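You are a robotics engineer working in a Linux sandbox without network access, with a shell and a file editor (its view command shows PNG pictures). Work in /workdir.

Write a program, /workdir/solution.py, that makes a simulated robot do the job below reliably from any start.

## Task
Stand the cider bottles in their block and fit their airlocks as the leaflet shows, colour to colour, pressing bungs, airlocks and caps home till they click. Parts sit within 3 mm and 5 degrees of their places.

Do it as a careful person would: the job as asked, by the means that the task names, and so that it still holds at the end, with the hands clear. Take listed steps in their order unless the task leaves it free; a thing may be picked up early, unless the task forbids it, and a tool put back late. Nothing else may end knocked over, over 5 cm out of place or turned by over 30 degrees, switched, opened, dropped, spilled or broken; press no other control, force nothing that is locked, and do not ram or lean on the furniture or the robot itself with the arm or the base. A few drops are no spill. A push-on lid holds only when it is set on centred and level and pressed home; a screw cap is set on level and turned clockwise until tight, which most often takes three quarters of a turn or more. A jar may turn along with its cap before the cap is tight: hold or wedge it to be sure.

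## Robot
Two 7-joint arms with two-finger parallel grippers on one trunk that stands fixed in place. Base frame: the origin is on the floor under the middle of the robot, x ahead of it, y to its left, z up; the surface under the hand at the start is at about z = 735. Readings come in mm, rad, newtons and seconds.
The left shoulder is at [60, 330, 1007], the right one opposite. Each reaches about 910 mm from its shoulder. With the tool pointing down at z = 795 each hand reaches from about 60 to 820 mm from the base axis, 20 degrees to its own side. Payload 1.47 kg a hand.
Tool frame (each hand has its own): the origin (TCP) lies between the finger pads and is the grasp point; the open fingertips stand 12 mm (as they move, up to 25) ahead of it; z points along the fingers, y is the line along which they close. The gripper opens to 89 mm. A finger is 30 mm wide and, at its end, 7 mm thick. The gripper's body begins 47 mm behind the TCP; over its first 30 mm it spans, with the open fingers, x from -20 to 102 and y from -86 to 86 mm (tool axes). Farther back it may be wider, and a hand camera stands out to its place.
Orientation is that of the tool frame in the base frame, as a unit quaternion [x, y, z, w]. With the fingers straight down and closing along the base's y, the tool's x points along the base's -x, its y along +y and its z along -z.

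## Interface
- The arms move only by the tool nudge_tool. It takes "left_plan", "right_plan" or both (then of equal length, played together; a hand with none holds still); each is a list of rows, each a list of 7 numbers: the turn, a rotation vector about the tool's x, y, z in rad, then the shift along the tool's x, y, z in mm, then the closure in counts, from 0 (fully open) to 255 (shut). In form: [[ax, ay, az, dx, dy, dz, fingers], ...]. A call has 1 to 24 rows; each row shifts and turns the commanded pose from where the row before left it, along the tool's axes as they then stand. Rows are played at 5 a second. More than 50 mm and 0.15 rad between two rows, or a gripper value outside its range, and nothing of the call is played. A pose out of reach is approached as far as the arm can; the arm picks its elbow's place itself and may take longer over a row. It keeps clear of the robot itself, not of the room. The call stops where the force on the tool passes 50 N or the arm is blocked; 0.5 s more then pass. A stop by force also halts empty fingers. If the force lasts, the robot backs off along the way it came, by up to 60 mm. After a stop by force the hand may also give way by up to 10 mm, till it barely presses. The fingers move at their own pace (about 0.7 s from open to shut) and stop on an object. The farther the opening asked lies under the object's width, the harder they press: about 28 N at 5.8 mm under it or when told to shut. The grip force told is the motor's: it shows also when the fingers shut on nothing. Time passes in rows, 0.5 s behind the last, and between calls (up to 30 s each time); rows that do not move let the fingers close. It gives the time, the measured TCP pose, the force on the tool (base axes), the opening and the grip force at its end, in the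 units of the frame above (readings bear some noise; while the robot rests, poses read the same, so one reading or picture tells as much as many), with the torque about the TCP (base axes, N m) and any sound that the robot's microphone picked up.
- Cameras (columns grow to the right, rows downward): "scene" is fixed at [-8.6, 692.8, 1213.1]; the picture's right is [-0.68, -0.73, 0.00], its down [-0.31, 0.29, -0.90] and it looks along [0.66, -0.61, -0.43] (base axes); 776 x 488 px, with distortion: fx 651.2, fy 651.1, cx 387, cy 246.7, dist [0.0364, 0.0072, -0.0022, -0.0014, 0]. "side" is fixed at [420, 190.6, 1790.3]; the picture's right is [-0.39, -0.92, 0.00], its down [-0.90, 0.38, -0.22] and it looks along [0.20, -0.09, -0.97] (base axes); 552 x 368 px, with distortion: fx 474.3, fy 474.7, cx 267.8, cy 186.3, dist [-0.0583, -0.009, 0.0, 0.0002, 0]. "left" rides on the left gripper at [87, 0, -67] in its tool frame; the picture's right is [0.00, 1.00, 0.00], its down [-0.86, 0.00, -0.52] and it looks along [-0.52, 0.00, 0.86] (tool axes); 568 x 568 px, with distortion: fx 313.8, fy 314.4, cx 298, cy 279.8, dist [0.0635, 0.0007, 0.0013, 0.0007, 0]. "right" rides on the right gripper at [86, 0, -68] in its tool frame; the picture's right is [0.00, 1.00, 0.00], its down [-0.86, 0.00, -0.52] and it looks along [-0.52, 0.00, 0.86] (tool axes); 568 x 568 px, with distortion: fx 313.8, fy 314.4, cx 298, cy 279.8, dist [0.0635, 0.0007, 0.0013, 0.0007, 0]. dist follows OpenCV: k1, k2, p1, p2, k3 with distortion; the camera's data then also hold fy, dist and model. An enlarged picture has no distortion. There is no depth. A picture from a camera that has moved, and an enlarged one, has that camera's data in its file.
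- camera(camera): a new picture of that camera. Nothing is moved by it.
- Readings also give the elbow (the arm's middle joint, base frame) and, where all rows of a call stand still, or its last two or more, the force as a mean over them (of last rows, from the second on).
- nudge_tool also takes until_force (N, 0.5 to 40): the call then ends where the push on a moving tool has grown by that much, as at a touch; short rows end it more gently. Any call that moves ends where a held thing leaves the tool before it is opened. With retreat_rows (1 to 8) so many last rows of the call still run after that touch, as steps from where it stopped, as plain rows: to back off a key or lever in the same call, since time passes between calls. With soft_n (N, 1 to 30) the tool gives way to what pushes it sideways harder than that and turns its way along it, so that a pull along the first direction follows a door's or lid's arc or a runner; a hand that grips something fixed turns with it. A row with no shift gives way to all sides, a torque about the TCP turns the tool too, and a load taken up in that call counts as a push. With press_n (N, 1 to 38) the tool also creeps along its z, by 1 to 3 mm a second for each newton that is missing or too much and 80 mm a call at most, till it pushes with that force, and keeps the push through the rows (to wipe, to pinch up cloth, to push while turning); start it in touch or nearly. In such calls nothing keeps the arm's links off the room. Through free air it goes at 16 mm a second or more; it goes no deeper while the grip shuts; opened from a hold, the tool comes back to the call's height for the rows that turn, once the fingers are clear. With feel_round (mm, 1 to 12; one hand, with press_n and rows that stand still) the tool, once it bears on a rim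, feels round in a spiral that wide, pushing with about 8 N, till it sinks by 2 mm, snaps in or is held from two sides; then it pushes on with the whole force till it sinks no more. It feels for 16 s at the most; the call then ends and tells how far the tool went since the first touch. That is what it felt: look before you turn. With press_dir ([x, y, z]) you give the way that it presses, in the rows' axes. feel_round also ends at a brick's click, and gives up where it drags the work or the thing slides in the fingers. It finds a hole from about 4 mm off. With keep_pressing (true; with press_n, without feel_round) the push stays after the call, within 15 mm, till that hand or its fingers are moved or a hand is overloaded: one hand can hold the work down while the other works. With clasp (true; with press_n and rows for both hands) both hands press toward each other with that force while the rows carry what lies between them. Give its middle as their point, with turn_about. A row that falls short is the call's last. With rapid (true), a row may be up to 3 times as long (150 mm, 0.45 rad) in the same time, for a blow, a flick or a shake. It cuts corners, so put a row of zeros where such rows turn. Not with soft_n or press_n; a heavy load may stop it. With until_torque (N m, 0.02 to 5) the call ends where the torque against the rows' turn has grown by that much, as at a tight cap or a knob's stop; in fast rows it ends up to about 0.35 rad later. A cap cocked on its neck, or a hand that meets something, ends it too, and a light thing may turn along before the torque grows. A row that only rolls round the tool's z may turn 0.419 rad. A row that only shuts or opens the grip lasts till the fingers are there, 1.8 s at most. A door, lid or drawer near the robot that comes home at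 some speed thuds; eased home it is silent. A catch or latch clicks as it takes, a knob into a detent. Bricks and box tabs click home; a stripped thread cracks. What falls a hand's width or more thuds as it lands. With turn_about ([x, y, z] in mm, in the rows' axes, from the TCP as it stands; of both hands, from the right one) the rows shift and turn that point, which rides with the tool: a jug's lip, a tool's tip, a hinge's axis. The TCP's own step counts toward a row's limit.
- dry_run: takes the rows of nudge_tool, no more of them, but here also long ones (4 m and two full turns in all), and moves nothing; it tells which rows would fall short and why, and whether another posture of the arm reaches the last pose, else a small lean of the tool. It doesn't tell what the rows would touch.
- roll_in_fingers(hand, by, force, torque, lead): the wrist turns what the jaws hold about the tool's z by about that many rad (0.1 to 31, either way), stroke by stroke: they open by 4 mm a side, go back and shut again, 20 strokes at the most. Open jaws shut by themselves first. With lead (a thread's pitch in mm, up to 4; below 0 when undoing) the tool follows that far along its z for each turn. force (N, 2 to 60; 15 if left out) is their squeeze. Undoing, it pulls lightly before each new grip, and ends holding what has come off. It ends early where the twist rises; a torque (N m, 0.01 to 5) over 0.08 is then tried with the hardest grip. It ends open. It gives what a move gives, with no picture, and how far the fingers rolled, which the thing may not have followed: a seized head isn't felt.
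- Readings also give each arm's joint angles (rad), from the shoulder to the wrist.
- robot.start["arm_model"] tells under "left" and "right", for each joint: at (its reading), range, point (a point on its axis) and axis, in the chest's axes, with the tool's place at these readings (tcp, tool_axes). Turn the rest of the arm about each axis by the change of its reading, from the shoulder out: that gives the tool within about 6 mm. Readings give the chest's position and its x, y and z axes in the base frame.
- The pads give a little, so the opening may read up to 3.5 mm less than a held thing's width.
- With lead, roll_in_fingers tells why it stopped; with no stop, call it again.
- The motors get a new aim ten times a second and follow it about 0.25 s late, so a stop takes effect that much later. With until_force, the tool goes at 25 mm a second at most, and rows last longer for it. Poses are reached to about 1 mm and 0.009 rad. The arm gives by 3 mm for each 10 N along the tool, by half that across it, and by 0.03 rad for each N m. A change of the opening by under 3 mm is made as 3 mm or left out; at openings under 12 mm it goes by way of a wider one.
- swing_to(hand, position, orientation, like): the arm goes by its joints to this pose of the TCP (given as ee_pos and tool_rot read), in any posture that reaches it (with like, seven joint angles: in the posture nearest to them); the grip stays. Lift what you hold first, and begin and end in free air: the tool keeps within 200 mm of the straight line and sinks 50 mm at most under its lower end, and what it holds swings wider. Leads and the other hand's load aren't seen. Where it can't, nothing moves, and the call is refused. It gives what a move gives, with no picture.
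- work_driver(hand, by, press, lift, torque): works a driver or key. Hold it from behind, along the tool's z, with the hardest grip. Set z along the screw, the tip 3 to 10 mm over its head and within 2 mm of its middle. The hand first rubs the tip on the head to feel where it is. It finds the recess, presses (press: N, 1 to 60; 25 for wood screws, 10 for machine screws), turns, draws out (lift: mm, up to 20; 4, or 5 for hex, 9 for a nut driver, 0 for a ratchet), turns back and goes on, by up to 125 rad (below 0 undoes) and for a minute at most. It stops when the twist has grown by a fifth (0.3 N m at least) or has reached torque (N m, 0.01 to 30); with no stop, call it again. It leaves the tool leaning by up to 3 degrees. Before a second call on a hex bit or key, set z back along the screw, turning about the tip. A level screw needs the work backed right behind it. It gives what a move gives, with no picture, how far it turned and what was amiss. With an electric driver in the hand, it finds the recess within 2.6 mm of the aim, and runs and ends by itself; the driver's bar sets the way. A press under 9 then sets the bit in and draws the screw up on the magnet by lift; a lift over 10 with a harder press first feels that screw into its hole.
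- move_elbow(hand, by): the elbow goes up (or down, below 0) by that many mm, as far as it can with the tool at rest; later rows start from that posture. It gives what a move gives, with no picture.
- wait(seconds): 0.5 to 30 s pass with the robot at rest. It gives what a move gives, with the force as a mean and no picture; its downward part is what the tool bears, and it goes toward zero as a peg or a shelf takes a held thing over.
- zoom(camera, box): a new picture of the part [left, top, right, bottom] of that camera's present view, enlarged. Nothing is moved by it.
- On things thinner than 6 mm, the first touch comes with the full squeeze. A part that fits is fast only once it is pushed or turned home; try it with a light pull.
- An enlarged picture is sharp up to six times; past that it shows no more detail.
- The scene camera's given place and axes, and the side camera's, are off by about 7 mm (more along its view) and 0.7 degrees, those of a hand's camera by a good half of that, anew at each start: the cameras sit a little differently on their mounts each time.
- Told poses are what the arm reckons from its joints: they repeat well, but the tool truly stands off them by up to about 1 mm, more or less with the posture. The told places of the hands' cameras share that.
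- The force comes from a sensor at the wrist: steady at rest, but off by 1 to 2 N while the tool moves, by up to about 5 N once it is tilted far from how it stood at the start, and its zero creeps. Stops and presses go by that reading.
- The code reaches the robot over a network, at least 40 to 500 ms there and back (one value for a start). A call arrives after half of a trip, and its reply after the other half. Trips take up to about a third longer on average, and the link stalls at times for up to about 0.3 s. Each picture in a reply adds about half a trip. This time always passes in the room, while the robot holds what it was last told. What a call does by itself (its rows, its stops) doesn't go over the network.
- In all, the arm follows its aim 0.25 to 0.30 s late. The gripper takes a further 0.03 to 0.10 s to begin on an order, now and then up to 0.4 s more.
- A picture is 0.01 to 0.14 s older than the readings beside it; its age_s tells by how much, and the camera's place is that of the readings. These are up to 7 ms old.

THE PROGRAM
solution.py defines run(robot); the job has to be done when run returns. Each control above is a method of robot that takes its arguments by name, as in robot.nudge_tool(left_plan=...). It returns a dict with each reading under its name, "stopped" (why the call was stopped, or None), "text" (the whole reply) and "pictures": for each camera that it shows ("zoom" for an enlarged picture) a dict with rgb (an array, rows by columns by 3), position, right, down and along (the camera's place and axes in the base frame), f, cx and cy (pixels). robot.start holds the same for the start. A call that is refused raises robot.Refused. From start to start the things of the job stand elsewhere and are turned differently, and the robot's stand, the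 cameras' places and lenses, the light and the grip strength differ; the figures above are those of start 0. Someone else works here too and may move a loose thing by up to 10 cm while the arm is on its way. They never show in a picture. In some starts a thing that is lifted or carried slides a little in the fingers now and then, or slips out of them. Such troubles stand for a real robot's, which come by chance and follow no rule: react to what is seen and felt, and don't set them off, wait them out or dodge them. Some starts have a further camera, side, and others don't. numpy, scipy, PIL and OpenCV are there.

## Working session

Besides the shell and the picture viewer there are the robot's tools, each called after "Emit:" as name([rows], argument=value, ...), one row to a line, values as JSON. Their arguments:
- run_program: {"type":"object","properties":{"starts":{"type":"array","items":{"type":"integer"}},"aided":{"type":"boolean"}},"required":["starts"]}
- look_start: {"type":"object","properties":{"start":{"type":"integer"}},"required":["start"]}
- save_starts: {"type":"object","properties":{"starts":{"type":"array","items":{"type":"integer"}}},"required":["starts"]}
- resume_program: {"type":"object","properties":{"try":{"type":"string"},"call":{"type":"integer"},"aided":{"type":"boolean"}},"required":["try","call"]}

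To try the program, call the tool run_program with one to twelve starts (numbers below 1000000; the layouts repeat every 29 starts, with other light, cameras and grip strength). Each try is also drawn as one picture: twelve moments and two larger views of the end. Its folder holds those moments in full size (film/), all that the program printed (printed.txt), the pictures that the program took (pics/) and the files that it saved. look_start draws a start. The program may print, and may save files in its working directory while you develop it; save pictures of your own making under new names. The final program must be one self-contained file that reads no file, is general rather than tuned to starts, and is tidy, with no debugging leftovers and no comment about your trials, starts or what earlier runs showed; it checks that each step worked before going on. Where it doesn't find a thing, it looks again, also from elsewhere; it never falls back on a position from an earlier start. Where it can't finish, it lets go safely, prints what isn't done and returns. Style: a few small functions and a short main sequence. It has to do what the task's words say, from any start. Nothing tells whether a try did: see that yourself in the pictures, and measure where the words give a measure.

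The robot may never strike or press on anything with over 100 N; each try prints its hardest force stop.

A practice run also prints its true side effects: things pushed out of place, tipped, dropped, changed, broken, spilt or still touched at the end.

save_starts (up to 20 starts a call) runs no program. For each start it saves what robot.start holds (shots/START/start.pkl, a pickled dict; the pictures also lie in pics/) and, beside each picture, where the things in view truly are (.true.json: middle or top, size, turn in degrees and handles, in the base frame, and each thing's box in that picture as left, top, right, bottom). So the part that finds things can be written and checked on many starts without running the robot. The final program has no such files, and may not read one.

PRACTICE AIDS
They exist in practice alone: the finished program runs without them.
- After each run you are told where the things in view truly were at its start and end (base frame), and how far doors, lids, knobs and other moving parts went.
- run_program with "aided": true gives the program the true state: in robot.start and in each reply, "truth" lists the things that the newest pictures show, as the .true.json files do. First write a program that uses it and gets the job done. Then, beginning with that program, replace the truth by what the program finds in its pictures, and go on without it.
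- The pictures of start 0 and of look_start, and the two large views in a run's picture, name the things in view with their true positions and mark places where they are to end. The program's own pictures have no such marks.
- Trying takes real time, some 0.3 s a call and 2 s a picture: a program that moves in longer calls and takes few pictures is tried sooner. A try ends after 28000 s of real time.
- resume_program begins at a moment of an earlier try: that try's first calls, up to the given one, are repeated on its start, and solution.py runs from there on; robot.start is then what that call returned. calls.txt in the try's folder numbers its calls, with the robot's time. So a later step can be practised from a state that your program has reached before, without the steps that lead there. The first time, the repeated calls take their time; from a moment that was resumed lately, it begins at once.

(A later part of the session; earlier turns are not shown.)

```bash
cd /workdir; wc -l src/*.py dev/*.py; cat src/a_head.py src/b_things.py
```

```text
    86 src/a_head.py
   103 src/b_things.py
   204 src/c_vision.py
   163 src/c_world.py
   166 src/d_arm.py
   227 src/e_plan.py
   118 src/f_look.py
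    80 src/g_bench.py
   213 src/h_job.py
    52 dev/base.py
   154 dev/c_vision_old.py
    12 dev/col.py
    12 dev/col2.py
    19 dev/col3.py
    23 dev/e1.py
    27 dev/e2.py
    44 dev/e3.py
    14 dev/fake.py
    17 dev/grid.py
    72 dev/hook.py
    25 dev/kin0.py
    20 dev/lay.py
    30 dev/off.py
    12 dev/off2.py
    12 dev/off3.py
    16 dev/off4.py
     9 dev/off5.py
    32 dev/shape.py
    37 dev/shape2.py
    49 dev/shape3.py
    17 dev/t1.py
    12 dev/truth.py
    22 dev/v.py
    14 dev/v1.py
    19 dev/v2.py
    32 dev/v3.py
     5 dev/v4.py
    13 dev/v5.py
    12 dev/v6.py
    17 dev/vis0.py
    25 dev/w.py
     5 dev/w1.py
    19 dev/w2.py
    27 dev/w3.py
    38 dev/w4.py
    11 dev/w5.py
    67 dev/x1.py
    59 dev/x2.py
    12 dev/x3.py
  2474 total
"""Stands two cider bottles in their block and fits bungs, airlocks, floats and caps.

Lengths are in mm and poses are 4x4 matrices in the base frame. A part's own frame has its
origin under the part's middle and z up, as the part stands when it is assembled.
"""
import copy
import itertools
from dataclasses import dataclass

import cv2
import numpy as np
from numpy.linalg import inv, norm
from scipy.spatial.transform import Rotation

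UP = np.array([0.0, 0.0, 1.0])
TABLE = 735.0


class Trouble(Exception):
    """A step did not go as planned."""


# ---------------------------------------------------------------- geometry

def frame(position=(0, 0, 0), turn=(0, 0, 0)):
    """The pose with this position and rotation vector."""
    pose = np.eye(4)
    pose[:3, :3] = Rotation.from_rotvec(turn).as_matrix()
    pose[:3, 3] = position
    return pose


def framed(position, axes):
    """The pose with this position and these x, y and z axes."""
    return frame(position, Rotation.from_matrix(np.transpose(axes)).as_rotvec())


def turn_of(poses):
    return Rotation.from_matrix(poses[..., :3, :3]).as_rotvec()


def yawed(angle):
    return frame(turn=(0, 0, angle))


def shifted(pose, offset):
    return frame(offset) @ pose


def apply(pose, points):
    return np.asarray(points, float) @ pose[:3, :3].T + pose[:3, 3]


def unit(vector):
    return vector / norm(vector, axis=-1, keepdims=True)


def wrap(angle):
    return (angle + np.pi) % (2 * np.pi) - np.pi


def angle_between(a, b):
    return float(np.arccos(np.clip(unit(a) @ unit(b), -1, 1)))


def heading(vector):
    return float(np.arctan2(vector[1], vector[0]))


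def first(items):
    return items[0]


def circle(count):
    return np.arange(count) * 2 * np.pi / count


def lathe(*profile):
    """Points on the circles (height, radius) about z."""
    c, s = np.cos(circle(40)), np.sin(circle(40))
    return np.vstack([np.column_stack([r * c, r * s, np.full(40, h)]) for h, r in profile])


def box(xs, ys, zs):
    return np.array(list(itertools.product(xs, ys, zs)), float)

# ---------------------------------------------------------------- the things

HOLES = {'red': (-56, 5.8, 0), 'green': (56, 5.8, 0)}

# Each shape is a stack of convex pieces; 'colour' stands for the part's own red or green.
# Flat pieces are rims and marks that show in pictures.
SHAPES = {
    'bottle': [('any', lathe((0, 27), (3, 29), (35, 29))),
               ('colour', lathe((35, 29.3), (88.3, 29.3))),
               ('amber', lathe((88.3, 29), (95, 29), (111.5, 21.3), (127, 12.8))),
               ('pale', lathe((127, 13), (150, 13))),
               ('any', lathe((150.1, 13))),
               ('any', lathe((150.2, 10.4)))],
    'bung': [('colour', lathe((0, 7.5), (3.8, 8.8), (16, 8.8))),
             ('colour', lathe((16, 14), (30, 14))),
             ('colour', lathe((30.1, 14))),
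             ('any', lathe((30.2, 5.5)))],
    'airlock': [('colour', lathe((0, 2.9), (1.5, 4), (20, 4))),
                ('colour', lathe((20, 9), (24, 9))),
                ('colour', lathe((24, 9), (30, 17.5), (34, 17.5))),
                ('glass', lathe((34, 17.5), (75, 17.5))),
                ('rim', lathe((75.1, 17.5))),
                ('rim', lathe((75.2, 15))),
                ('rim', lathe((34.1, 4), (60, 4)))],
    'float': [('pale', lathe((0, 11.1), (33.8, 11.1), (35, 10.4))),
              ('pale', lathe((35.1, 10.6)))],
    'cap': [('colour', lathe((0, 21.2), (12.3, 21.2), (13, 20.2))),
            ('colour', lathe((13.1, 20.5)))],
    'block': [('wood', box((-115, 115), (-55, 55), (0, 46))),
              ('red', box((-82, -30), (-50, -31), (46.3,))),
              ('green', box((30, 82), (-50, -31), (46.3,))),
              ('any', lathe((46.1, 30.4)) + HOLES['red']),
              ('any', lathe((46.1, 30.4)) + HOLES['green'])],
    'holder': [('wood', box((-65, 65), (-25, 25), (0, 26)))],
    'leaflet': [('pale', box((-210, 210), (y, 195), (0, 1.9 * (y + 35)))) for y in range(0, 140, 35)],
    'clutter': [('any', box((0, 700), (-800, 800), (0, 160)))],
}
BOXES = ('block', 'holder', 'leaflet', 'clutter')


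@dataclass(eq=False)
class Thing:
    kind: str
    colour: str = ''
    pose: np.ndarray = None

    def __str__(self):
        return f'{self.colour} {self.kind}'.strip()

    @property
    def shape(self):
        """Each piece's material and its points in the thing's own frame."""
        return [(self.colour if material == 'colour' else material, points) for material, points in SHAPES[self.kind]]

    @property
    def points(self):
        return np.vstack([points for _, points in SHAPES[self.kind]])

    @property
    def middle(self):
        return apply(self.pose, (0, 0, self.points[:, 2].max() / 2))

    def distance(self, points):
        """How far the points lie outside the boxes or cylinders round the pieces."""
        local = (points - self.pose[:3, 3]) @ self.pose[:3, :3]
        if self.kind not in BOXES:
            local = np.stack([np.hypot(local[..., 0], local[..., 1]), local[..., 2]], -1)
        distances = []
        for _, corners in SHAPES[self.kind]:
            corners = corners[:, -local.shape[-1]:]
            if np.ptp(corners[:, -1]) > 0:
                beyond = np.maximum(local - corners.max(0), corners.min(0) - local)
                distances.append(norm(np.maximum(beyond, 0), axis=-1) + np.minimum(beyond.max(-1), 0))
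        return np.min(distances, 0)

    def balls(self):
        """Small balls (x, y, z, radius) on the part's rims, in its own frame."""
        return np.insert(self.points[::5], 3, 3, axis=1)


def fingertip(width):
    """How far the fingertips stand ahead of the TCP at this opening."""
    return np.sqrt(55 ** 2 - (width / 2 - 9) ** 2) - 30.22


def finger_shape(width):
    """The fingers' pads, plates and links in the tool frame."""
    tip, side, bend = fingertip(width), 0.507 * width - 0.19, np.linspace(0, np.pi / 2, 5)
    pieces = []
    for inner, outer, back, half, corner in ((0, 1.4, 0.33, 14.73, 3.1), (1.4, 6.15, 0, 16.68, 4),
                                             (6.15, 13.14, 11, 8.36, 0.4)):
        rim = [*zip(half + corner * (np.cos(bend) - 1), tip - back + corner * (np.sin(bend) - 1)), (half, tip - 38)]
        points = np.vstack([box((-x, x), (side + inner, side + outer), (z,)) for x, z in rim])
        pieces += [('dark', points), ('dark', points * [1, -1, 1])]
    return pieces


def hand_shape(width):
    """All of the hand that its camera sees."""
    tip, side = fingertip(width), width / 2
    link = np.vstack([box((-14, 14), (side, side + 22), (tip - 32,)), box((-20, 20), (0, 66), (-55,))])
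    return finger_shape(width) + [('dark', link), ('dark', link * [1, -1, 1]),
                                  ('dark', box((0, 42), (-120, 120), (-60, -46)))]
```

```bash
cd /workdir; cat src/c_vision.py
```

```text
# ---------------------------------------------------------------- pictures

MATERIALS = ('table', 'wood', 'amber', 'pale', 'green', 'red', 'dark', 'any', 'hidden')
TABLE_TOP, PALE, DARK, ANY, HIDDEN = map(MATERIALS.index, ('table', 'pale', 'dark', 'any', 'hidden'))


def chroma(rgb):
    """Log ratios of red and of blue to green, and the brightness."""
    smooth = cv2.GaussianBlur(rgb.astype(np.float32), (0, 0), 0.8) + 8
    red, green, blue = cv2.split(smooth)
    return np.log(red / green), np.log(blue / green), smooth.max(2)


def table_tint(rgb):
    red, blue, _ = chroma(rgb)
    yellow = (np.abs(red - 0.09) < 0.12) & (np.abs(blue + 0.45) < 0.17)
    return np.median(red[yellow]), np.median(blue[yellow])


def classify(rgb, tint):
    """The material of each pixel, judged against the table's colour."""
    red, blue, light = chroma(rgb)
    blue -= tint[1]
    warm = red - tint[0] + 0.3 * blue
    tests = (warm > 0.06, blue < -0.22, (blue > 0.14) & (warm < 0.07), warm < -0.17, warm > 0.4,
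             (light < np.where(blue > 0.17, 70, 48)) & (np.abs(warm) < 0.2))
    labels = np.zeros(light.shape, np.uint8)
    for index, test in enumerate(tests, 1):
        labels[test] = index
    return labels


def sample(image, pixels, blend=cv2.INTER_LINEAR):
    x, y = np.moveaxis(pixels.astype(np.float32), -1, 0)
    return cv2.remap(image, x, y, blend, borderMode=cv2.BORDER_REPLICATE)


class View:
    """A picture without distortion, with its camera's pose and its pixels' materials."""

    def __init__(self, picture, tint, correction):
        self.focal = np.array([picture['f'], picture.get('fy', picture['f'])])
        self.centre = np.array([picture['cx'], picture['cy']])
        self.told = framed(picture['position'], [picture[axis] for axis in ('right', 'down', 'along')])
        self.pose = self.told @ correction
        rgb = picture['rgb']
        shown = np.ones(rgb.shape[:2], np.uint8)
        if 'dist' in picture:
            lens = np.diag([*self.focal, 1.0])
            lens[:2, 2] = self.centre
            grid = cv2.initUndistortRectifyMap(lens, np.array(picture['dist']), None, lens, rgb.shape[1::-1],
                                               cv2.CV_32FC1)
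            rgb = cv2.remap(rgb, *grid, cv2.INTER_LINEAR, borderMode=cv2.BORDER_REPLICATE)
            shown = cv2.remap(shown, *grid, cv2.INTER_NEAREST)
        self.labels = np.where(shown, classify(rgb, tint), np.uint8(HIDDEN))
        self.rgb = cv2.GaussianBlur(rgb.astype(np.float32), (0, 0), 0.7 if 'dist' in picture else 1.1)
        self.size = np.array(self.labels.shape[::-1])

    def copy(self):
        twin = copy.copy(self)
        twin.labels = self.labels.copy()
        return twin

    @property
    def eye(self):
        return self.pose[:3, 3]

    def project(self, points):
        local = (np.asarray(points) - self.eye) @ self.pose[:3, :3]
        return self.centre + self.focal * local[..., :2] / np.maximum(local[..., 2:], 10)

    def ray(self, pixels):
        flat = (pixels - self.centre) / self.focal
        return unit(np.append(flat, np.ones_like(flat[..., :1]), -1) @ self.pose[:3, :3].T)

    def scale(self, point):
        """Millimetres a pixel at this point."""
        return max((point - self.eye) @ self.pose[:3, 2], 10) / self.focal[0]

    def holds(self, pixels, border=0):
        return np.all((pixels >= border) & (pixels <= self.size - 1 - border), -1)

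    def labels_at(self, pixels):
        return np.where(self.holds(pixels), sample(self.labels, pixels, cv2.INTER_NEAREST), HIDDEN)

    def silhouettes(self, shape, pose):
        """Each piece's material, the pixels round it and their points, the nearest piece first."""
        height = (self.eye - pose[:3, 3]) @ pose[:3, 2]
        for material, points in sorted(shape, key=lambda piece: abs(piece[1][:, 2].mean() - height)):
            pixels = self.project(apply(pose, points))
            hull = cv2.convexHull(pixels.astype(np.float32), returnPoints=False)[:, 0]
            yield MATERIALS.index(material), pixels[hull], points[hull]

    def hide(self, shape, pose, margin):
        for _, pixels, _ in self.silhouettes(shape, pose):
            fill(self.labels, pixels, HIDDEN, margin)


def fill(image, pixels, value, margin=0):
    corners = np.round(np.clip(pixels, -2000, 2000) * 16).astype(np.int32)
    cv2.fillConvexPoly(image, corners, value, shift=4)
    if margin:
        cv2.polylines(image, [corners], True, value, 2 * margin + 1, shift=4)


# ---------------------------------------------------------------- laying shapes on edges

class Outline:
    """Points on a shape's visible outlines in a view, and the edges that the picture shows near each."""

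    def __init__(self, view, shape, pose, reach):
        self.view = view
        self.grain = view.scale(apply(pose, shape[0][1].mean(0)))
        covered = (view.labels == HIDDEN).astype(np.uint8)
        found = []
        for material, pixels, points in view.silhouettes(shape, pose):
            sides = np.roll(pixels, -1, 0) - pixels
            lengths = np.append(0, np.cumsum(norm(sides, axis=1)))
            at = np.interp(np.linspace(0, lengths[-1], 90, endpoint=False), lengths, np.arange(len(lengths)))
            index = np.minimum(at.astype(int), len(sides) - 1)
            spots = points[index] + (at - index)[:, None] * (np.roll(points, -1, 0) - points)[index]
            seen = view.project(apply(pose, spots))
            shown = view.holds(seen, 3) & (sample(covered, seen[None], cv2.INTER_NEAREST)[0] == 0)
            weight = np.sqrt(lengths[-1] * self.grain / 90)
            found.append(np.column_stack([spots, unit(sides[index, ::-1] * [1, -1] + 1e-9),
                                          np.full((90, 2), (material, weight))])[shown])
            fill(covered, pixels, 1, 2)
        found = np.vstack(found)
        self.points, self.normals, self.weights = found[:, :3], found[:, 3:5], found[:, 6]
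        self.pixels = view.project(apply(pose, self.points))
        self.offsets, self.strengths = np.zeros((2, len(found), 4))
        if len(found):
            self.search(found[:, 5:6], int(reach / self.grain) + 4)

    def search(self, materials, span):
        """The four strongest edges along each normal that have the right material inside."""
        rays = self.pixels[:, None] + self.normals[:, None] * np.arange(-span - 2, span + 3)[:, None]
        colours = sample(self.view.rgb, rays)
        steps = norm(colours[:, 2:] - colours[:, :-2], axis=2) / (colours[:, 1:-1].max(2) + 50)
        before, step, after = steps[:, :-2], steps[:, 1:-1], steps[:, 2:]
        labels = self.view.labels_at(rays)
        fitting = np.where((labels[:, :-4] == materials) | (materials == ANY), 1, 0.15) * (labels[:, 2:-2] != HIDDEN)
        strengths = ((step >= before) & (step > after)) * fitting * step ** 2 / (step ** 2 + 0.07 ** 2)
        offsets = np.arange(-span, span + 1) + (after - before) / np.maximum(4 * step - 2 * before - 2 * after, 1e-6)
        best = np.argsort(-strengths, 1)[:, :4]
        self.strengths = np.take_along_axis(strengths, best, 1)
        self.offsets = np.clip(np.take_along_axis(offsets, best, 1), -span - 1, span + 1) * self.grain

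    def shifts(self, pose):
        """How far each point moves along its normal, in mm, when the shape takes this pose."""
        return np.sum((self.view.project(apply(pose, self.points)) - self.pixels) * self.normals, 1) * self.grain


def align(sights, place, spread, reaches):
    """The offsets that best lay shapes on the pictures' edges, and the share of outline then matched.

    sights lists a view and a shape for each pose that place(offsets) gives; spread tells how
    large each offset is likely to be.
    """
    spread = np.array(spread, float)
    offsets, share = np.zeros(len(spread)), 0.0
    guesses = np.random.default_rng(0).normal(size=(1200, len(spread))) * np.linspace(0, 1.6, 1200)[:, None]
    for reach in reaches:
        outlines = [Outline(*sight, pose, reach) for sight, pose in zip(sights, place(offsets * spread))]
        edges, strengths, weights = (np.concatenate([getattr(outline, name) for outline in outlines])
                                     for name in ('offsets', 'strengths', 'weights'))
        if len(edges) < 12:
            return offsets * spread, 0.0
        grains = np.concatenate([np.full((len(outline.points), 1), outline.grain) for outline in outlines])
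        slopes = 100 * np.column_stack([
            np.concatenate([outline.shifts(pose) for outline, pose in zip(outlines, place((offsets + probe) * spread))])
            for probe in 0.01 * np.eye(len(spread))])

        def support(step, width):
            errors = edges - (step @ slopes.T)[..., None]
            return strengths / (1 + (errors / np.hypot(width, 0.6 * grains)) ** 2) ** 2

        step = np.zeros(len(spread))
        if reach == reaches[0]:
            merits = support(guesses, reach / 6).max(2) @ weights / weights.sum()
            step = guesses[np.argmax(merits - 0.004 * np.sum(guesses ** 2, 1))]
        for width in reach * np.array([0.3, 0.3, 0.25, 0.2, 0.15, 0.15]) + 0.15:
            votes = support(step, width)
            nearest = edges[np.arange(len(edges)), votes.argmax(1)]
            trust = 0.06 * weights * votes.max(1) / (0.12 + 0.3 * grains[:, 0]) ** 2
            step = np.linalg.solve(slopes.T @ (trust[:, None] * slopes) + np.eye(len(spread)),
                                   slopes.T @ (trust * nearest) - offsets)
        offsets = offsets + step
        share = support(step, 0.7).max(1) @ weights / weights.sum()
    return offsets * spread, share


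def refine(thing, views, spread, reaches=(8, 3, 1.5), pivot=None, shape=None):
    """The thing's pose as the views show it, shifted and turned about a pivot, and the share matched."""
    pivot = frame(thing.middle) if pivot is None else pivot
    free = np.flatnonzero(spread)

    def place(offsets):
        change = np.zeros(6)
        change[free] = offsets
        return [pivot @ frame(change[:3], change[3:]) @ inv(pivot) @ thing.pose] * len(views)

    offsets, share = align([(view, shape or thing.shape) for view in views], place, np.array(spread)[free], reaches)
    return place(offsets)[0], share
```

```bash
cd /workdir; cat src/c_world.py
```

```text
# ---------------------------------------------------------------- finding things

# The tilts at which a thing can rest, and the material by whose patches it is sought.
RESTS = {'holder': (0,), 'bottle': (0, 90), 'airlock': (90, 0, 180), 'cap': (0,), 'bung': (0, 68, 90, 180),
         'float': (0, 90)}


def painted(view, thing):
    """The materials that the thing would show in a window of the view, and that window."""
    pieces = list(view.silhouettes(thing.shape, thing.pose))
    pixels = np.vstack([outline for _, outline, _ in pieces])
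    low, high = np.clip([pixels.min(0) - 6, pixels.max(0) + 7], 0, view.size).astype(int)
    canvas = np.zeros((high - low)[::-1], np.uint8)
    if canvas.size:
        for material, outline, _ in reversed(pieces):
            fill(canvas, outline - low, material)
    return canvas, (slice(low[1], high[1]), slice(low[0], high[0]))


def agreement(thing, views):
    """From -1 to 1: how well the views' materials fill the thing's picture and end at its border."""
    gains, areas = 0.0, 1e-6
    for view in views:
        if (thing.middle - view.eye) @ view.pose[:3, 2] < 60:
            continue
        canvas, window = painted(view, thing)
        if canvas.any():
            labels = view.labels[window]
            telling = (canvas > 0) & (canvas != ANY) & (labels < DARK)
            grown = cv2.dilate(np.where(canvas == ANY, 0, canvas), np.ones((9, 9), np.uint8))
            spill = (cv2.dilate(canvas, np.ones((3, 3), np.uint8)) == 0) & (grown > 0) & (labels == grown)
            miss = np.where(labels == TABLE_TOP, 1, 0.5)[telling & (labels != canvas)].sum()
            weight = view.scale(thing.middle) ** 2
            gains += weight * (np.sum(telling & (labels == canvas)) - miss - np.sum(spill))
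            areas += weight * (0.7 * np.sum(telling) + 0.3 * np.sum((canvas > 0) & (canvas != ANY)))
    return gains / areas * min(areas / 250, 1)


def explain(thing, views):
    """Marks the thing's pixels as accounted for."""
    for view in views:
        if thing.kind == 'leaflet':
            view.hide(thing.shape, thing.pose, 2)
            continue
        canvas, window = painted(view, thing)
        if canvas.any() and (thing.middle - view.eye) @ view.pose[:3, 2] > 60:
            labels = view.labels[window]
            for material, _ in thing.shape:
                index = MATERIALS.index(material)
                near = cv2.dilate((canvas == index).astype(np.uint8), np.ones((5, 5), np.uint8)) > 0
                labels[near & ((labels == index) | (thing.kind not in BOXES) & (labels != TABLE_TOP))
                       & (labels != HIDDEN)] = ANY


def patches(view, material):
    """Rays to the middles of a material's patches."""
    mask = cv2.morphologyEx((view.labels == MATERIALS.index(material)).astype(np.uint8), cv2.MORPH_OPEN,
                            np.ones((3, 3), np.uint8))
    _, _, stats, middles = cv2.connectedComponentsWithStats(mask)
    areas = stats[1:, cv2.CC_STAT_AREA]
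    return view.ray(middles[1:][(areas > 24) & (areas < 20000)])


def clues(views, material):
    """Points over the table where a material's patches meet, the best attested first."""
    rays = [(view.eye, ray) for view in views for ray in patches(view, material) if ray[2] < -0.2]
    points = [eye + ray * (TABLE + 16 - eye[2]) / ray[2] for eye, ray in rays]
    for (eye, ray), (other_eye, other_ray) in itertools.combinations(rays, 2):
        if ray @ other_ray < 0.985 and eye is not other_eye:
            lengths = np.linalg.lstsq(np.column_stack([ray, -other_ray]), other_eye - eye, rcond=None)[0]
            ends = np.array([eye + lengths[0] * ray, other_eye + lengths[1] * other_ray])
            if norm(ends[0] - ends[1]) < 8:
                points.append(ends.mean(0))
    points = np.array([point for point in points if np.all((point > (200, -560, TABLE)) & (point < (1000, 760, 830)))])
    found = []
    while len(points) and len(found) < 24:
        close = norm(points[:, None] - points, axis=2) < 9
        group = close[np.argmax(close.sum(1))]
        found.append(points[group].mean(0))
        points = points[~group]
    return found


def support_height(point, things):
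    """The top of whatever lies under the point."""
    boxes = [thing for thing in things if thing.kind in ('block', 'holder')]
    return max([TABLE] + [TABLE + thing.points[:, 2].max() for thing in boxes
                          if thing.distance(np.append(point[:2], TABLE + 10)) < 0])


def lowered(thing, pose, height):
    return shifted(pose, (height - apply(pose, thing.points)[:, 2].min()) * UP)


def guesses(thing, views, known):
    """Poses in which the thing would rest at a patch of its material."""
    material = thing.colour or thing.shape[0][0]
    mark = np.vstack([points for made_of, points in thing.shape if made_of == material])
    mark = np.array([0, 0, 26 if thing.kind == 'airlock' else mark[:, 2].mean()])
    for clue in clues(views, material):
        for tilt in RESTS[thing.kind]:
            turns = circle(24)[:12] if thing.kind == 'holder' else circle(12 if tilt % 180 else 1)
            for turn in turns:
                pose = frame(clue, (0, 0, turn)) @ frame(turn=(0, np.radians(tilt), 0)) @ frame(-mark)
                rested = lowered(thing, pose, TABLE)
                yield rested if pose[2, 3] < rested[2, 3] + 12 else lowered(thing, pose, support_height(clue, known))


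def block_guesses(views):
    for red, green in itertools.product(clues(views, 'red'), clues(views, 'green')):
        if abs(norm(green - red) - 112) < 12 and abs(red[2] + green[2] - 2 * TABLE - 92) < 24:
            yield frame((*(red + green)[:2] / 2, TABLE), (0, 0, heading(green - red))) @ frame((0, 40.5, 0))


def table_play(thing):
    """How far a resting thing may be shifted and turned from where it is thought to be."""
    turn = 0.06 if thing.kind in BOXES else 0 if abs(thing.pose[2, 2]) > 0.99 else 0.2
    return 5, 5, 0, 0, 0, turn


def settled(thing, views):
    """The thing's pose fitted to the views: as it rests, or freely where that matches clearly better."""
    views = [view for view in views if view.holds(view.project(thing.middle))]
    if not views:
        return thing.pose
    pose, share = refine(thing, views, table_play(thing))
    if thing.kind not in BOXES:
        loose, loose_share = refine(Thing(thing.kind, thing.colour, pose), views, (3, 3, 4, 0.1, 0.1, 0.1), (6, 3, 1.5))
        heights, rest_heights = apply(loose, thing.points)[:, 2], apply(pose, thing.points)[:, 2]
        if np.abs(heights - rest_heights).max() > 3.5 and heights.min() > TABLE - 2 and loose_share > share + 0.06:
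            return loose
    return pose


def find(kind, colour, views, known):
    """The thing of this kind that the views show best, apart from the known ones, or None."""
    wanted = Thing(kind, colour)
    poses = block_guesses(views) if kind == 'block' else guesses(wanted, views, known)
    rated = [(agreement(thing, views), thing) for thing in (Thing(kind, colour, pose) for pose in poses)
             if all(other.distance(thing.middle) > 0 for other in known)]
    fitted = [Thing(kind, colour, settled(thing, views))
              for merit, thing in sorted(rated, key=first, reverse=True)[:4] if merit > 0]
    merit, best = max(((agreement(thing, views), thing) for thing in fitted), key=first, default=(0, None))
    return best if merit > 0.3 else None


def find_leaflet(views):
    """The leaflet, by the front edge of the large patch of table that it hides in every view."""
    grid = np.dstack([*np.meshgrid(np.arange(680, 1080, 4.0), np.arange(-520, 760, 4.0)), np.full((320, 100), TABLE)])
    labels = np.array([view.labels_at(view.project(grid)) for view in views])
    hidden = (labels != TABLE_TOP).all(0) & (labels == PALE).any(0)
    hidden = cv2.morphologyEx(hidden.astype(np.uint8), cv2.MORPH_CLOSE, np.ones((3, 3), np.uint8))
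    hidden = cv2.morphologyEx(hidden, cv2.MORPH_OPEN, np.ones((3, 3), np.uint8))
    outlines = cv2.findContours(hidden, cv2.RETR_EXTERNAL, cv2.CHAIN_APPROX_SIMPLE)[0]
    if not outlines:
        return None
    hull = cv2.approxPolyDP(cv2.convexHull(max(outlines, key=cv2.contourArea)), 2.5, True)[:, 0]
    corners = grid[hull[:, 1], hull[:, 0]]
    sides = np.roll(corners, -1, 0) - corners
    front = np.argmin(sides[:, 1])
    if sides[front, 1] > -200:
        return None
    return Thing('leaflet', '', frame(corners[front] + sides[front] / 2, (0, 0, heading(sides[front]))))
```

```bash
cd /workdir; cat src/d_arm.py src/e_plan.py
```

```text
# ---------------------------------------------------------------- the arms

LINK = 62


def hand_balls(width):
    """Balls (x, y, z, radius) in the tool frame that fill the hand at this opening."""
    tip, side = fingertip(width), width / 2
    half = [(x, side + 3.2, tip - back, 3.2) for x in np.linspace(-13, 13, 5) for back in (3.2, 12, 22, 32)]
    half += [(x, side + 7.5, tip - back, 6) for x in (-3, 3) for back in (16, 26)]
    half += [(x, side + out, tip - back, 10) for x in (-6, 6) for out, back in ((10, 46), (24, 60))]
    half += [(0, 0.35 * width + 46, -0.3 * width - 39, 14), (0, 22, -77, 31), (0, 15, -110, 39)]
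    middle = [(91, 0, -77, 21), (63, 0, -98, 15), (-40, 0, -90, 24), (0, 0, -150, 43), (0, 0, -200, 52),
              (0, 0, -247, 58)]
    return np.vstack([half, np.array(half) * [1, -1, 1, 1], middle])


def carried(poses, balls):
    """The balls as each of these poses places them."""
    centres = balls[:, :3] @ np.swapaxes(poses[..., :3, :3], -1, -2) + poses[..., None, :3, 3]
    return np.concatenate([centres, np.broadcast_to(balls[:, 3:], (*centres.shape[:-1], 1))], -1)


def tool_pose(position, azimuth, tilt):
    """The fingers point down but for a tilt toward the azimuth; the camera is on that side."""
    return frame(position, (0, 0, azimuth)) @ frame(turn=(0, -tilt, 0)) @ frame(turn=(np.pi, 0, 0))


class Chain:
    """An arm's kinematics, for many postures at once."""

    def __init__(self, model, chest, side):
        self.side = side
        self.at = np.array(model['at'])
        self.limits = np.array(model['range']).T + [[0.12], [-0.12]]
        self.limits[0, 3] = 0.6
        self.points, self.axes = apply(chest, model['point']), unit(np.array(model['axis'])) @ chest[:3, :3].T
        self.tool = chest @ framed(model['tcp'], model['tool_axes'])

    def forward(self, joints):
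        """The tool's poses, and the joints' points and axes."""
        poses, points, axes = np.tile(np.eye(4), (len(joints), 1, 1)), [], []
        for point, axis, angles in zip(self.points, self.axes, (joints - self.at).T):
            points.append(poses[:, :3, :3] @ point + poses[:, :3, 3])
            axes.append(poses[:, :3, :3] @ axis)
            poses[:, :3, :3] = poses[:, :3, :3] @ Rotation.from_rotvec(np.outer(angles, axis)).as_matrix()
            poses[:, :3, 3] = points[-1] - poses[:, :3, :3] @ point
        return poses @ self.tool, np.stack(points, 1), np.stack(axes, 1)

    def approach(self, targets, joints, rounds=12):
        """Postures near these that reach the targets, and whether each does."""
        for _ in range(rounds):
            poses, points, axes = self.forward(joints)
            turns = Rotation.from_matrix(targets[:, :3, :3] @ np.swapaxes(poses[:, :3, :3], 1, 2))
            errors = np.hstack([(targets - poses)[:, :3, 3] / 300, turns.as_rotvec()])
            slopes = np.concatenate([np.cross(axes, poses[:, None, :3, 3] - points) / 300, axes], 2)
            damping = 1e-3 + 0.3 * np.sum(errors ** 2, 1)
            square = np.swapaxes(slopes, 1, 2) @ slopes + damping[:, None, None] * np.eye(6)
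            steps = (slopes @ np.linalg.solve(square, errors[..., None]))[..., 0]
            joints = joints + steps / np.maximum(1, np.abs(steps).max(1, keepdims=True) / 0.5)
            joints = np.clip(joints, *self.limits)
        return joints, norm(errors, axis=1) < 2e-3

    def solve(self, targets):
        """Postures with the elbow up that reach the targets, and whether each does."""
        wrists = targets[:, :3, 3] - 247 * targets[:, :3, 2] - self.points[0]
        joints = np.tile([0, 0.1, 0, 1.9, 0, 1.1, 0], (len(targets), 1))
        joints[:, 0] = -self.side * np.arctan2(wrists[:, 1], wrists[:, 0])
        poses, _, axes = self.forward(joints)
        twists = np.sum(np.cross(poses[:, :3, 1], targets[:, :3, 1]) * axes[:, 6], 1)
        joints[:, 6] = np.arctan2(twists, np.sum(poses[:, :3, 1] * targets[:, :3, 1], 1))
        return self.approach(targets, joints, 22)

    def within_reach(self, targets):
        """The targets, drawn in level toward the shoulder where the wrist would be too far out."""
        wrists = targets[:, :3, 3] - 247 * targets[:, :3, 2] - self.points[0]
        allowed = np.sqrt(np.maximum(590 ** 2 - wrists[:, 2] ** 2, 300 ** 2))
        excess = np.maximum(np.hypot(*wrists[:, :2].T) - allowed, 0)
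        targets = targets.copy()
        targets[:, :2, 3] -= unit(wrists[:, :2]) * excess[:, None]
        return targets

    def strain(self, joints):
        """A cost that grows as a posture nears its limits or a stretched elbow."""
        spare = np.minimum(joints - self.limits[0], self.limits[1] - joints)
        return np.sum(np.maximum(0, 1 - spare / 0.4) ** 2, 1) + 0.15 * np.sum(joints[:, [2, 4]] ** 2, 1)

    def link_balls(self, joints):
        _, points, _ = self.forward(joints)
        centres = [points[:, a] + share * (points[:, b] - points[:, a])
                   for a, b, shares in ((1, 3, (0.4, 0.7)), (3, 4, (0, 0.25, 0.5, 0.75, 1))) for share in shares]
        return np.dstack([np.stack(centres, 1), np.full((len(joints), len(centres)), LINK)])


class Arm:
    """One arm: its readings, the pose last asked of it, what it holds and its plain moves."""

    def __init__(self, robot, name, readings):
        self.robot, self.name, self.readings = robot, name, readings
        self.side = 1 if name == 'left' else -1
        chest = framed(readings['chest position'], readings['chest axes'])
        self.chain = Chain(readings['arm_model'][name], chest, self.side)
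        self.aim, self.closure = self.pose, 0
        self.load, self.grasp, self.other = None, None, None
        self.camera, self.shunned = Camera(self), []

    def read(self, key):
        return np.array(self.readings[f'{self.name}_{key}'], float)

    @property
    def pose(self):
        return frame(self.read('ee_pos'), Rotation.from_quat(self.read('tool_rot')).as_rotvec())

    @property
    def joints(self):
        return self.read('joint angles')

    @property
    def width(self):
        return float(self.read('gripper_width'))

    @property
    def load_pose(self):
        return self.pose @ inv(self.grasp)

    def call(self, control, **arguments):
        try:
            reply = control(**arguments)
        except self.robot.Refused as refusal:
            raise Trouble(f'the {self.name} arm refused: {refusal}') from None
        self.readings.update(reply)
        return reply

    def swing(self, pose, joints):
        reply = self.call(self.robot.swing_to, hand=self.name, position=pose[:3, 3].tolist(), like=joints.tolist(),
                          orientation=Rotation.from_matrix(pose[:3, :3]).as_quat().tolist())
        self.aim = self.pose if reply['stopped'] else pose
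        if reply['stopped']:
            raise Trouble(f"the {self.name} arm was stopped: {reply['stopped']}")

    def play(self, rows, **options):
        plan = [[*map(float, row), self.closure] for row in rows]
        return self.call(self.robot.nudge_tool, **{f'{self.name}_plan': plan}, **options)

    def slide(self, target, step=15, **options):
        """Goes straight to the target; tells whether it got there."""
        change = inv(self.aim) @ target
        turn, shift = turn_of(change), change[:3, 3]
        count = min(int(max(norm(shift) / step, norm(turn) / 0.08)) + 1, 24)
        rows = [[*turn / count, *shift / count @ frame(turn=turn * row / count)[:3, :3]] for row in range(count)]
        stopped = self.play(rows, **options)['stopped']
        arrived = not stopped and norm((self.pose - target)[:3, 3]) < 4
        self.aim = target if arrived else self.pose
        return arrived

    def open_to(self, width):
        self.closure = int(np.clip(round((88.8 - width) / 0.351), 0, 255))
        self.play([np.zeros(6)])

    def balls(self, joints, poses=None):
        """Balls that cover the arm, the hand and its load in each of these postures."""
        poses = self.chain.forward(joints)[0] if poses is None else poses
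        balls = [carried(poses, hand_balls(self.width)), self.chain.link_balls(joints)]
        if self.load:
            balls.append(carried(poses @ inv(self.grasp), self.load.balls()))
        return np.concatenate(balls, 1)
# ---------------------------------------------------------------- clearances and routes

WALL, COLUMNS = -600, 140


def gap(things, balls):
    """The least distance from each set of balls to the things."""
    return np.min([(thing.distance(balls[..., :3]) - balls[..., 3]).min(-1) for thing in things]
                  + [np.full(balls.shape[:-2], 99.0)], 0)


def table_gap(balls):
    return (balls[..., 2] - balls[..., 3]).min(-1) - TABLE


def room_gap(balls, other):
    """The least distance from each set of balls to the side wall, the arms' columns and the other arm."""
    balls = balls[:, balls[0, :, 3] > 15]
    others = other.balls(other.joints[None])[0]
    others = others[others[:, 3] > 15]
    apart = norm(balls[..., None, :3] - others[:, :3], axis=-1) - others[:, 3] - 15
    behind = np.where(balls[..., 3] < LINK, balls[..., 0] - COLUMNS, 999)
    return (np.min([apart.min(-1), balls[..., 1] - WALL, behind], 0) - balls[..., 3]).min(-1)


def subdivided(stops, step):
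    """The postures with more between them, so that no joint turns by more than a step."""
    legs = [np.linspace(a, b, int(np.abs(b - a).max() / step) + 2)[1:]
            for a, b in zip(stops, stops[1:]) if np.abs(b - a).max() > 0.01]
    return np.vstack([stops[:1], *legs] if legs else stops[[0, -1]])


def route_cost(arm, stops, things):
    path = subdivided(stops, 0.05)
    poses = arm.chain.forward(path)[0]
    balls = arm.balls(path, poses)
    clear = np.min([gap(things, balls), table_gap(balls), room_gap(balls, arm.other) + 15], 0)
    from_ends = norm(poses[:, None, :3, 3] - poses[[0, -1], :3, 3], axis=2)
    needed = np.min(clear[[0, -1]] - 3 + 0.15 * from_ends, 1)
    if np.any(clear < np.minimum(needed, 12)):
        return np.inf
    cost = 0.05 * len(path) + 0.2 * len(subdivided(stops, 1.2)) + 0.1 * np.max(np.minimum(needed, 45) - clear)
    if arm.load and arm.load.kind == 'bottle':
        lean = np.arccos(np.clip(poses[:, 2, :3] @ arm.grasp[2, :3], -1, 1))
        cost += 20 * max(lean.max() - 0.1, 0)
    return cost


def routes(arm, goal):
    """Ways to the goal posture: straight, then ever higher and with more stops; a bottle stays upright."""
    ends = np.array([arm.joints, goal])
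    yield ends
    backed, _ = arm.chain.approach(arm.chain.forward(ends)[0] @ BACK, ends)
    for (count, inner), level in itertools.product(((2, ends), (4, ends), (7, ends), (4, backed)),
                                                   (940, 1000, 1060, 1120, 1190)):
        stops = np.linspace(*inner, count)
        targets = arm.chain.forward(stops)[0]
        targets[:, 2, 3] = np.maximum(targets[:, 2, 3], level)
        if arm.load and arm.load.kind == 'bottle':
            axes = targets[:, :3, :3] @ arm.grasp[2, :3]
            targets[:, :3, :3] = Rotation.from_rotvec(np.cross(axes, UP)).as_matrix() @ targets[:, :3, :3]
        stops, _ = arm.chain.approach(arm.chain.within_reach(targets), stops)
        yield np.vstack([arm.joints, inner[0], stops, inner[1], goal])


def travel(arm, target, things, near=None):
    """Brings the tool to the target by the best clear route, in a posture like near."""
    (goal,), (reached,) = (arm.chain.solve(target[None]) if near is None else
                           arm.chain.approach(target[None], near[None]))
    things = [thing for thing in things if thing is not arm.load]
    cost, stops = min(((route_cost(arm, stops, things), stops) for stops in routes(arm, goal)), key=first)
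    if not reached or cost == np.inf:
        raise Trouble(f'the {arm.name} arm has no clear way')
    stops = subdivided(stops, 1.2)[1:]
    for stop, pose in zip(stops, [*arm.chain.forward(stops)[0][:-1], target]):
        arm.swing(pose, stop)


def park(arm, things):
    home = tool_pose((300, 430 * arm.side, 1170), 0, 0)
    if norm((arm.aim - home)[:3, 3]) > 5:
        travel(arm, home, things)


# ---------------------------------------------------------------- grasps

# Where a part is pinched: the height on it, its width there, and how far behind the fingertips.
PINCH = {'bottle': (138, 26, 7), 'bung': (23, 28, 5), 'airlock': (55, 35, 5.5), 'float': (29, 22, 4),
         'cap': (7.2, 42, 4.6)}
SLACK = 10
BACK = frame((0, 0, -60))
LIFT = 55 * UP


def grasps_of(kind):
    """Tool poses in a part's frame, tilted about the closing line, with the pad's middle or a corner."""
    height, width, inset = PINCH[kind]
    return np.array([tool_pose((0, 0, height), 0, tilt) @ frame((offset, 0, inset - fingertip(width)))
                     for tilt in wrap(circle(24))
                     for offset in {0, 0 if kind in ('airlock', 'bottle') else 9 * np.sign(np.sin(2 * tilt).round(3))}])


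def spins_of(pose):
    """Turns about the part's axis to try: all round, or, where it lies, near a level closing line."""
    if abs(pose[2, 2]) > 0.7:
        return np.array([yawed(angle) for angle in circle(24)])
    level = heading(pose[2, :2])
    return np.array([yawed(level + half + roll) for half in (0, np.pi) for roll in np.linspace(-0.55, 0.55, 11)])


def reach_costs(arm, kind, tools, things, supports):
    """How awkward each tool pose at a part is, with the ways back and up (infinite if barred); the postures."""
    costs, postures = np.full(len(tools), np.inf), np.zeros((len(tools), 7))
    hand = hand_balls(PINCH[kind][1] + SLACK)
    hand[hand[:, 3] > 8, 3] += 3
    shut = carried(tools, hand_balls(PINCH[kind][1]))
    free = np.flatnonzero((table_gap(np.hstack([shut, carried(tools, hand)])) > 1) & (tools[:, 2, 2] < 0.55))
    free = free[gap(supports, shut[free]) > 0.8]
    clear = gap(things, carried(tools[free], hand))
    free, clear = free[clear > 0], clear[clear > 0]
    if len(free):
        postures[free], reached = arm.chain.solve(tools[free])
        free, clear = free[reached], clear[reached]
    if len(free):
        here, joints = tools[free], postures[free]
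        cost = 2 * (1 + here[:, 2, 2]) + arm.chain.strain(joints)
        for there in (here @ BACK, shifted(here, LIFT)):
            nearby, reached = arm.chain.approach(there, joints, 6)
            reached &= room_gap(arm.balls(nearby, there), arm.other) > 10
            clear = np.min([clear] + [gap(things, carried(poses, hand)) for poses in (there, (here + there) / 2)], 0)
            cost += np.where(reached, np.sum((nearby - joints) ** 2, 1) + arm.chain.strain(nearby) / 2, np.inf)
        for failed in arm.shunned:
            cost += 2 * ((norm((here - failed)[:, :3, 3], axis=1) < 30) & (norm(turn_of(inv(failed) @ here), axis=1) < 0.5))
        costs[free] = np.where(clear > 0, cost + 6 / (np.abs(clear) + 1), np.inf)
    return costs, postures


class Reaches:
    """An arm's tool poses at a part, for each grasp and each spin, with their costs and postures."""

    def __init__(self, arm, part, pose, grasps, things, supports=()):
        self.tools = pose @ spins_of(pose) @ grasps[:, None]
        things = [thing for thing in things if thing is not part and thing not in supports]
        costs, postures = reach_costs(arm, part.kind, self.tools.reshape(-1, 4, 4), things, supports)
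        self.costs = costs.reshape(self.tools.shape[:2])
        self.postures = postures.reshape(*self.costs.shape, 7)

    def best(self, extra=0):
        """The least cost with these extra costs, and that tool pose and posture."""
        costs = self.costs + extra
        index = np.unravel_index(np.argmin(costs), costs.shape)
        return costs[index], self.tools[index], self.postures[index]


@dataclass
class Move:
    cost: float
    arm: Arm
    tool: np.ndarray
    joints: np.ndarray
    spot: np.ndarray = None


def direct_move(arms, part, start, goal, things, supports=()):
    """The best way for one arm to take the part at start and set it at goal."""
    moves = []
    grasps = grasps_of(part.kind)
    for arm in arms:
        picks = Reaches(arm, part, start, grasps, things)
        usable = np.isfinite(picks.costs).any(1)
        places = np.full(picks.costs.shape, np.inf)
        if usable.any():
            costs = Reaches(arm, part, goal, grasps[usable], things, supports).costs
            places[usable] = costs.min(1, keepdims=True)
        cost, tool, joints = picks.best(places)
        moves.append(Move(cost, arm, tool, joints))
    return min(moves, key=lambda move: move.cost)


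def free_spots(part, things):
    """Places on the table between the arms, the roomiest first."""
    spots = np.array([(x, y, TABLE + 20) for x in range(340, 621, 20) for y in range(-260, 261, 20)], float)
    room = np.min([thing.distance(spots) - (25 if thing.kind in ('bottle', 'block') else 0)
                   for thing in things if thing is not part], 0)
    merit = np.minimum(room, 85) - 0.1 * np.hypot(spots[:, 0] - 450, spots[:, 1])
    for _ in range(4):
        spot = spots[np.argmax(merit)]
        merit[norm(spots - spot, axis=1) < 110] = -np.inf
        yield np.array([*spot[:2], TABLE])


def resting_poses(part, spot):
    """Poses in which the part may be put down at the spot."""
    if part.kind == 'airlock':
        return [frame(spot, (0, 0, angle)) @ frame((-45, 0, 17.4), (0, np.pi / 2, 0)) for angle in circle(4)]
    return [frame(spot)]


def relay_move(arms, part, goal, things, supports, coming=()):
    """The best way to put the part down where it can be set at goal from, also with the coming things."""
    best = Move(np.inf, None, None, None)
    for spot in free_spots(part, [*things, *coming]):
        for pose in resting_poses(part, spot):
            move = direct_move(arms, part, part.pose, pose, things)
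            if move.cost < best.cost:
                move.cost += (pick_cost(arms, part, pose, [*things, *coming]) if goal is None else
                              direct_move(arms, part, pose, goal, things, supports).cost)
                move.spot = pose
                best = min(best, move, key=lambda move: move.cost)
        if best.cost < 7:
            break
    return best


def pick_cost(arms, part, pose, things):
    return min(Reaches(arm, part, pose, grasps_of(part.kind), things).best()[0] for arm in arms)


def plan_move(arms, part, goal, things, supports):
    """The next move of the part: straight to its goal or, if that is awkward, to a better spot."""
    move = direct_move(arms, part, part.pose, goal, things, supports)
    if move.cost > (5 if part.kind == 'airlock' else 3):
        relay = relay_move(arms, part, goal, things, supports)
        move = relay if relay.cost < move.cost else move
    if move.cost == np.inf:
        raise Trouble(f'no hand can get at the {part}')
    return move
```

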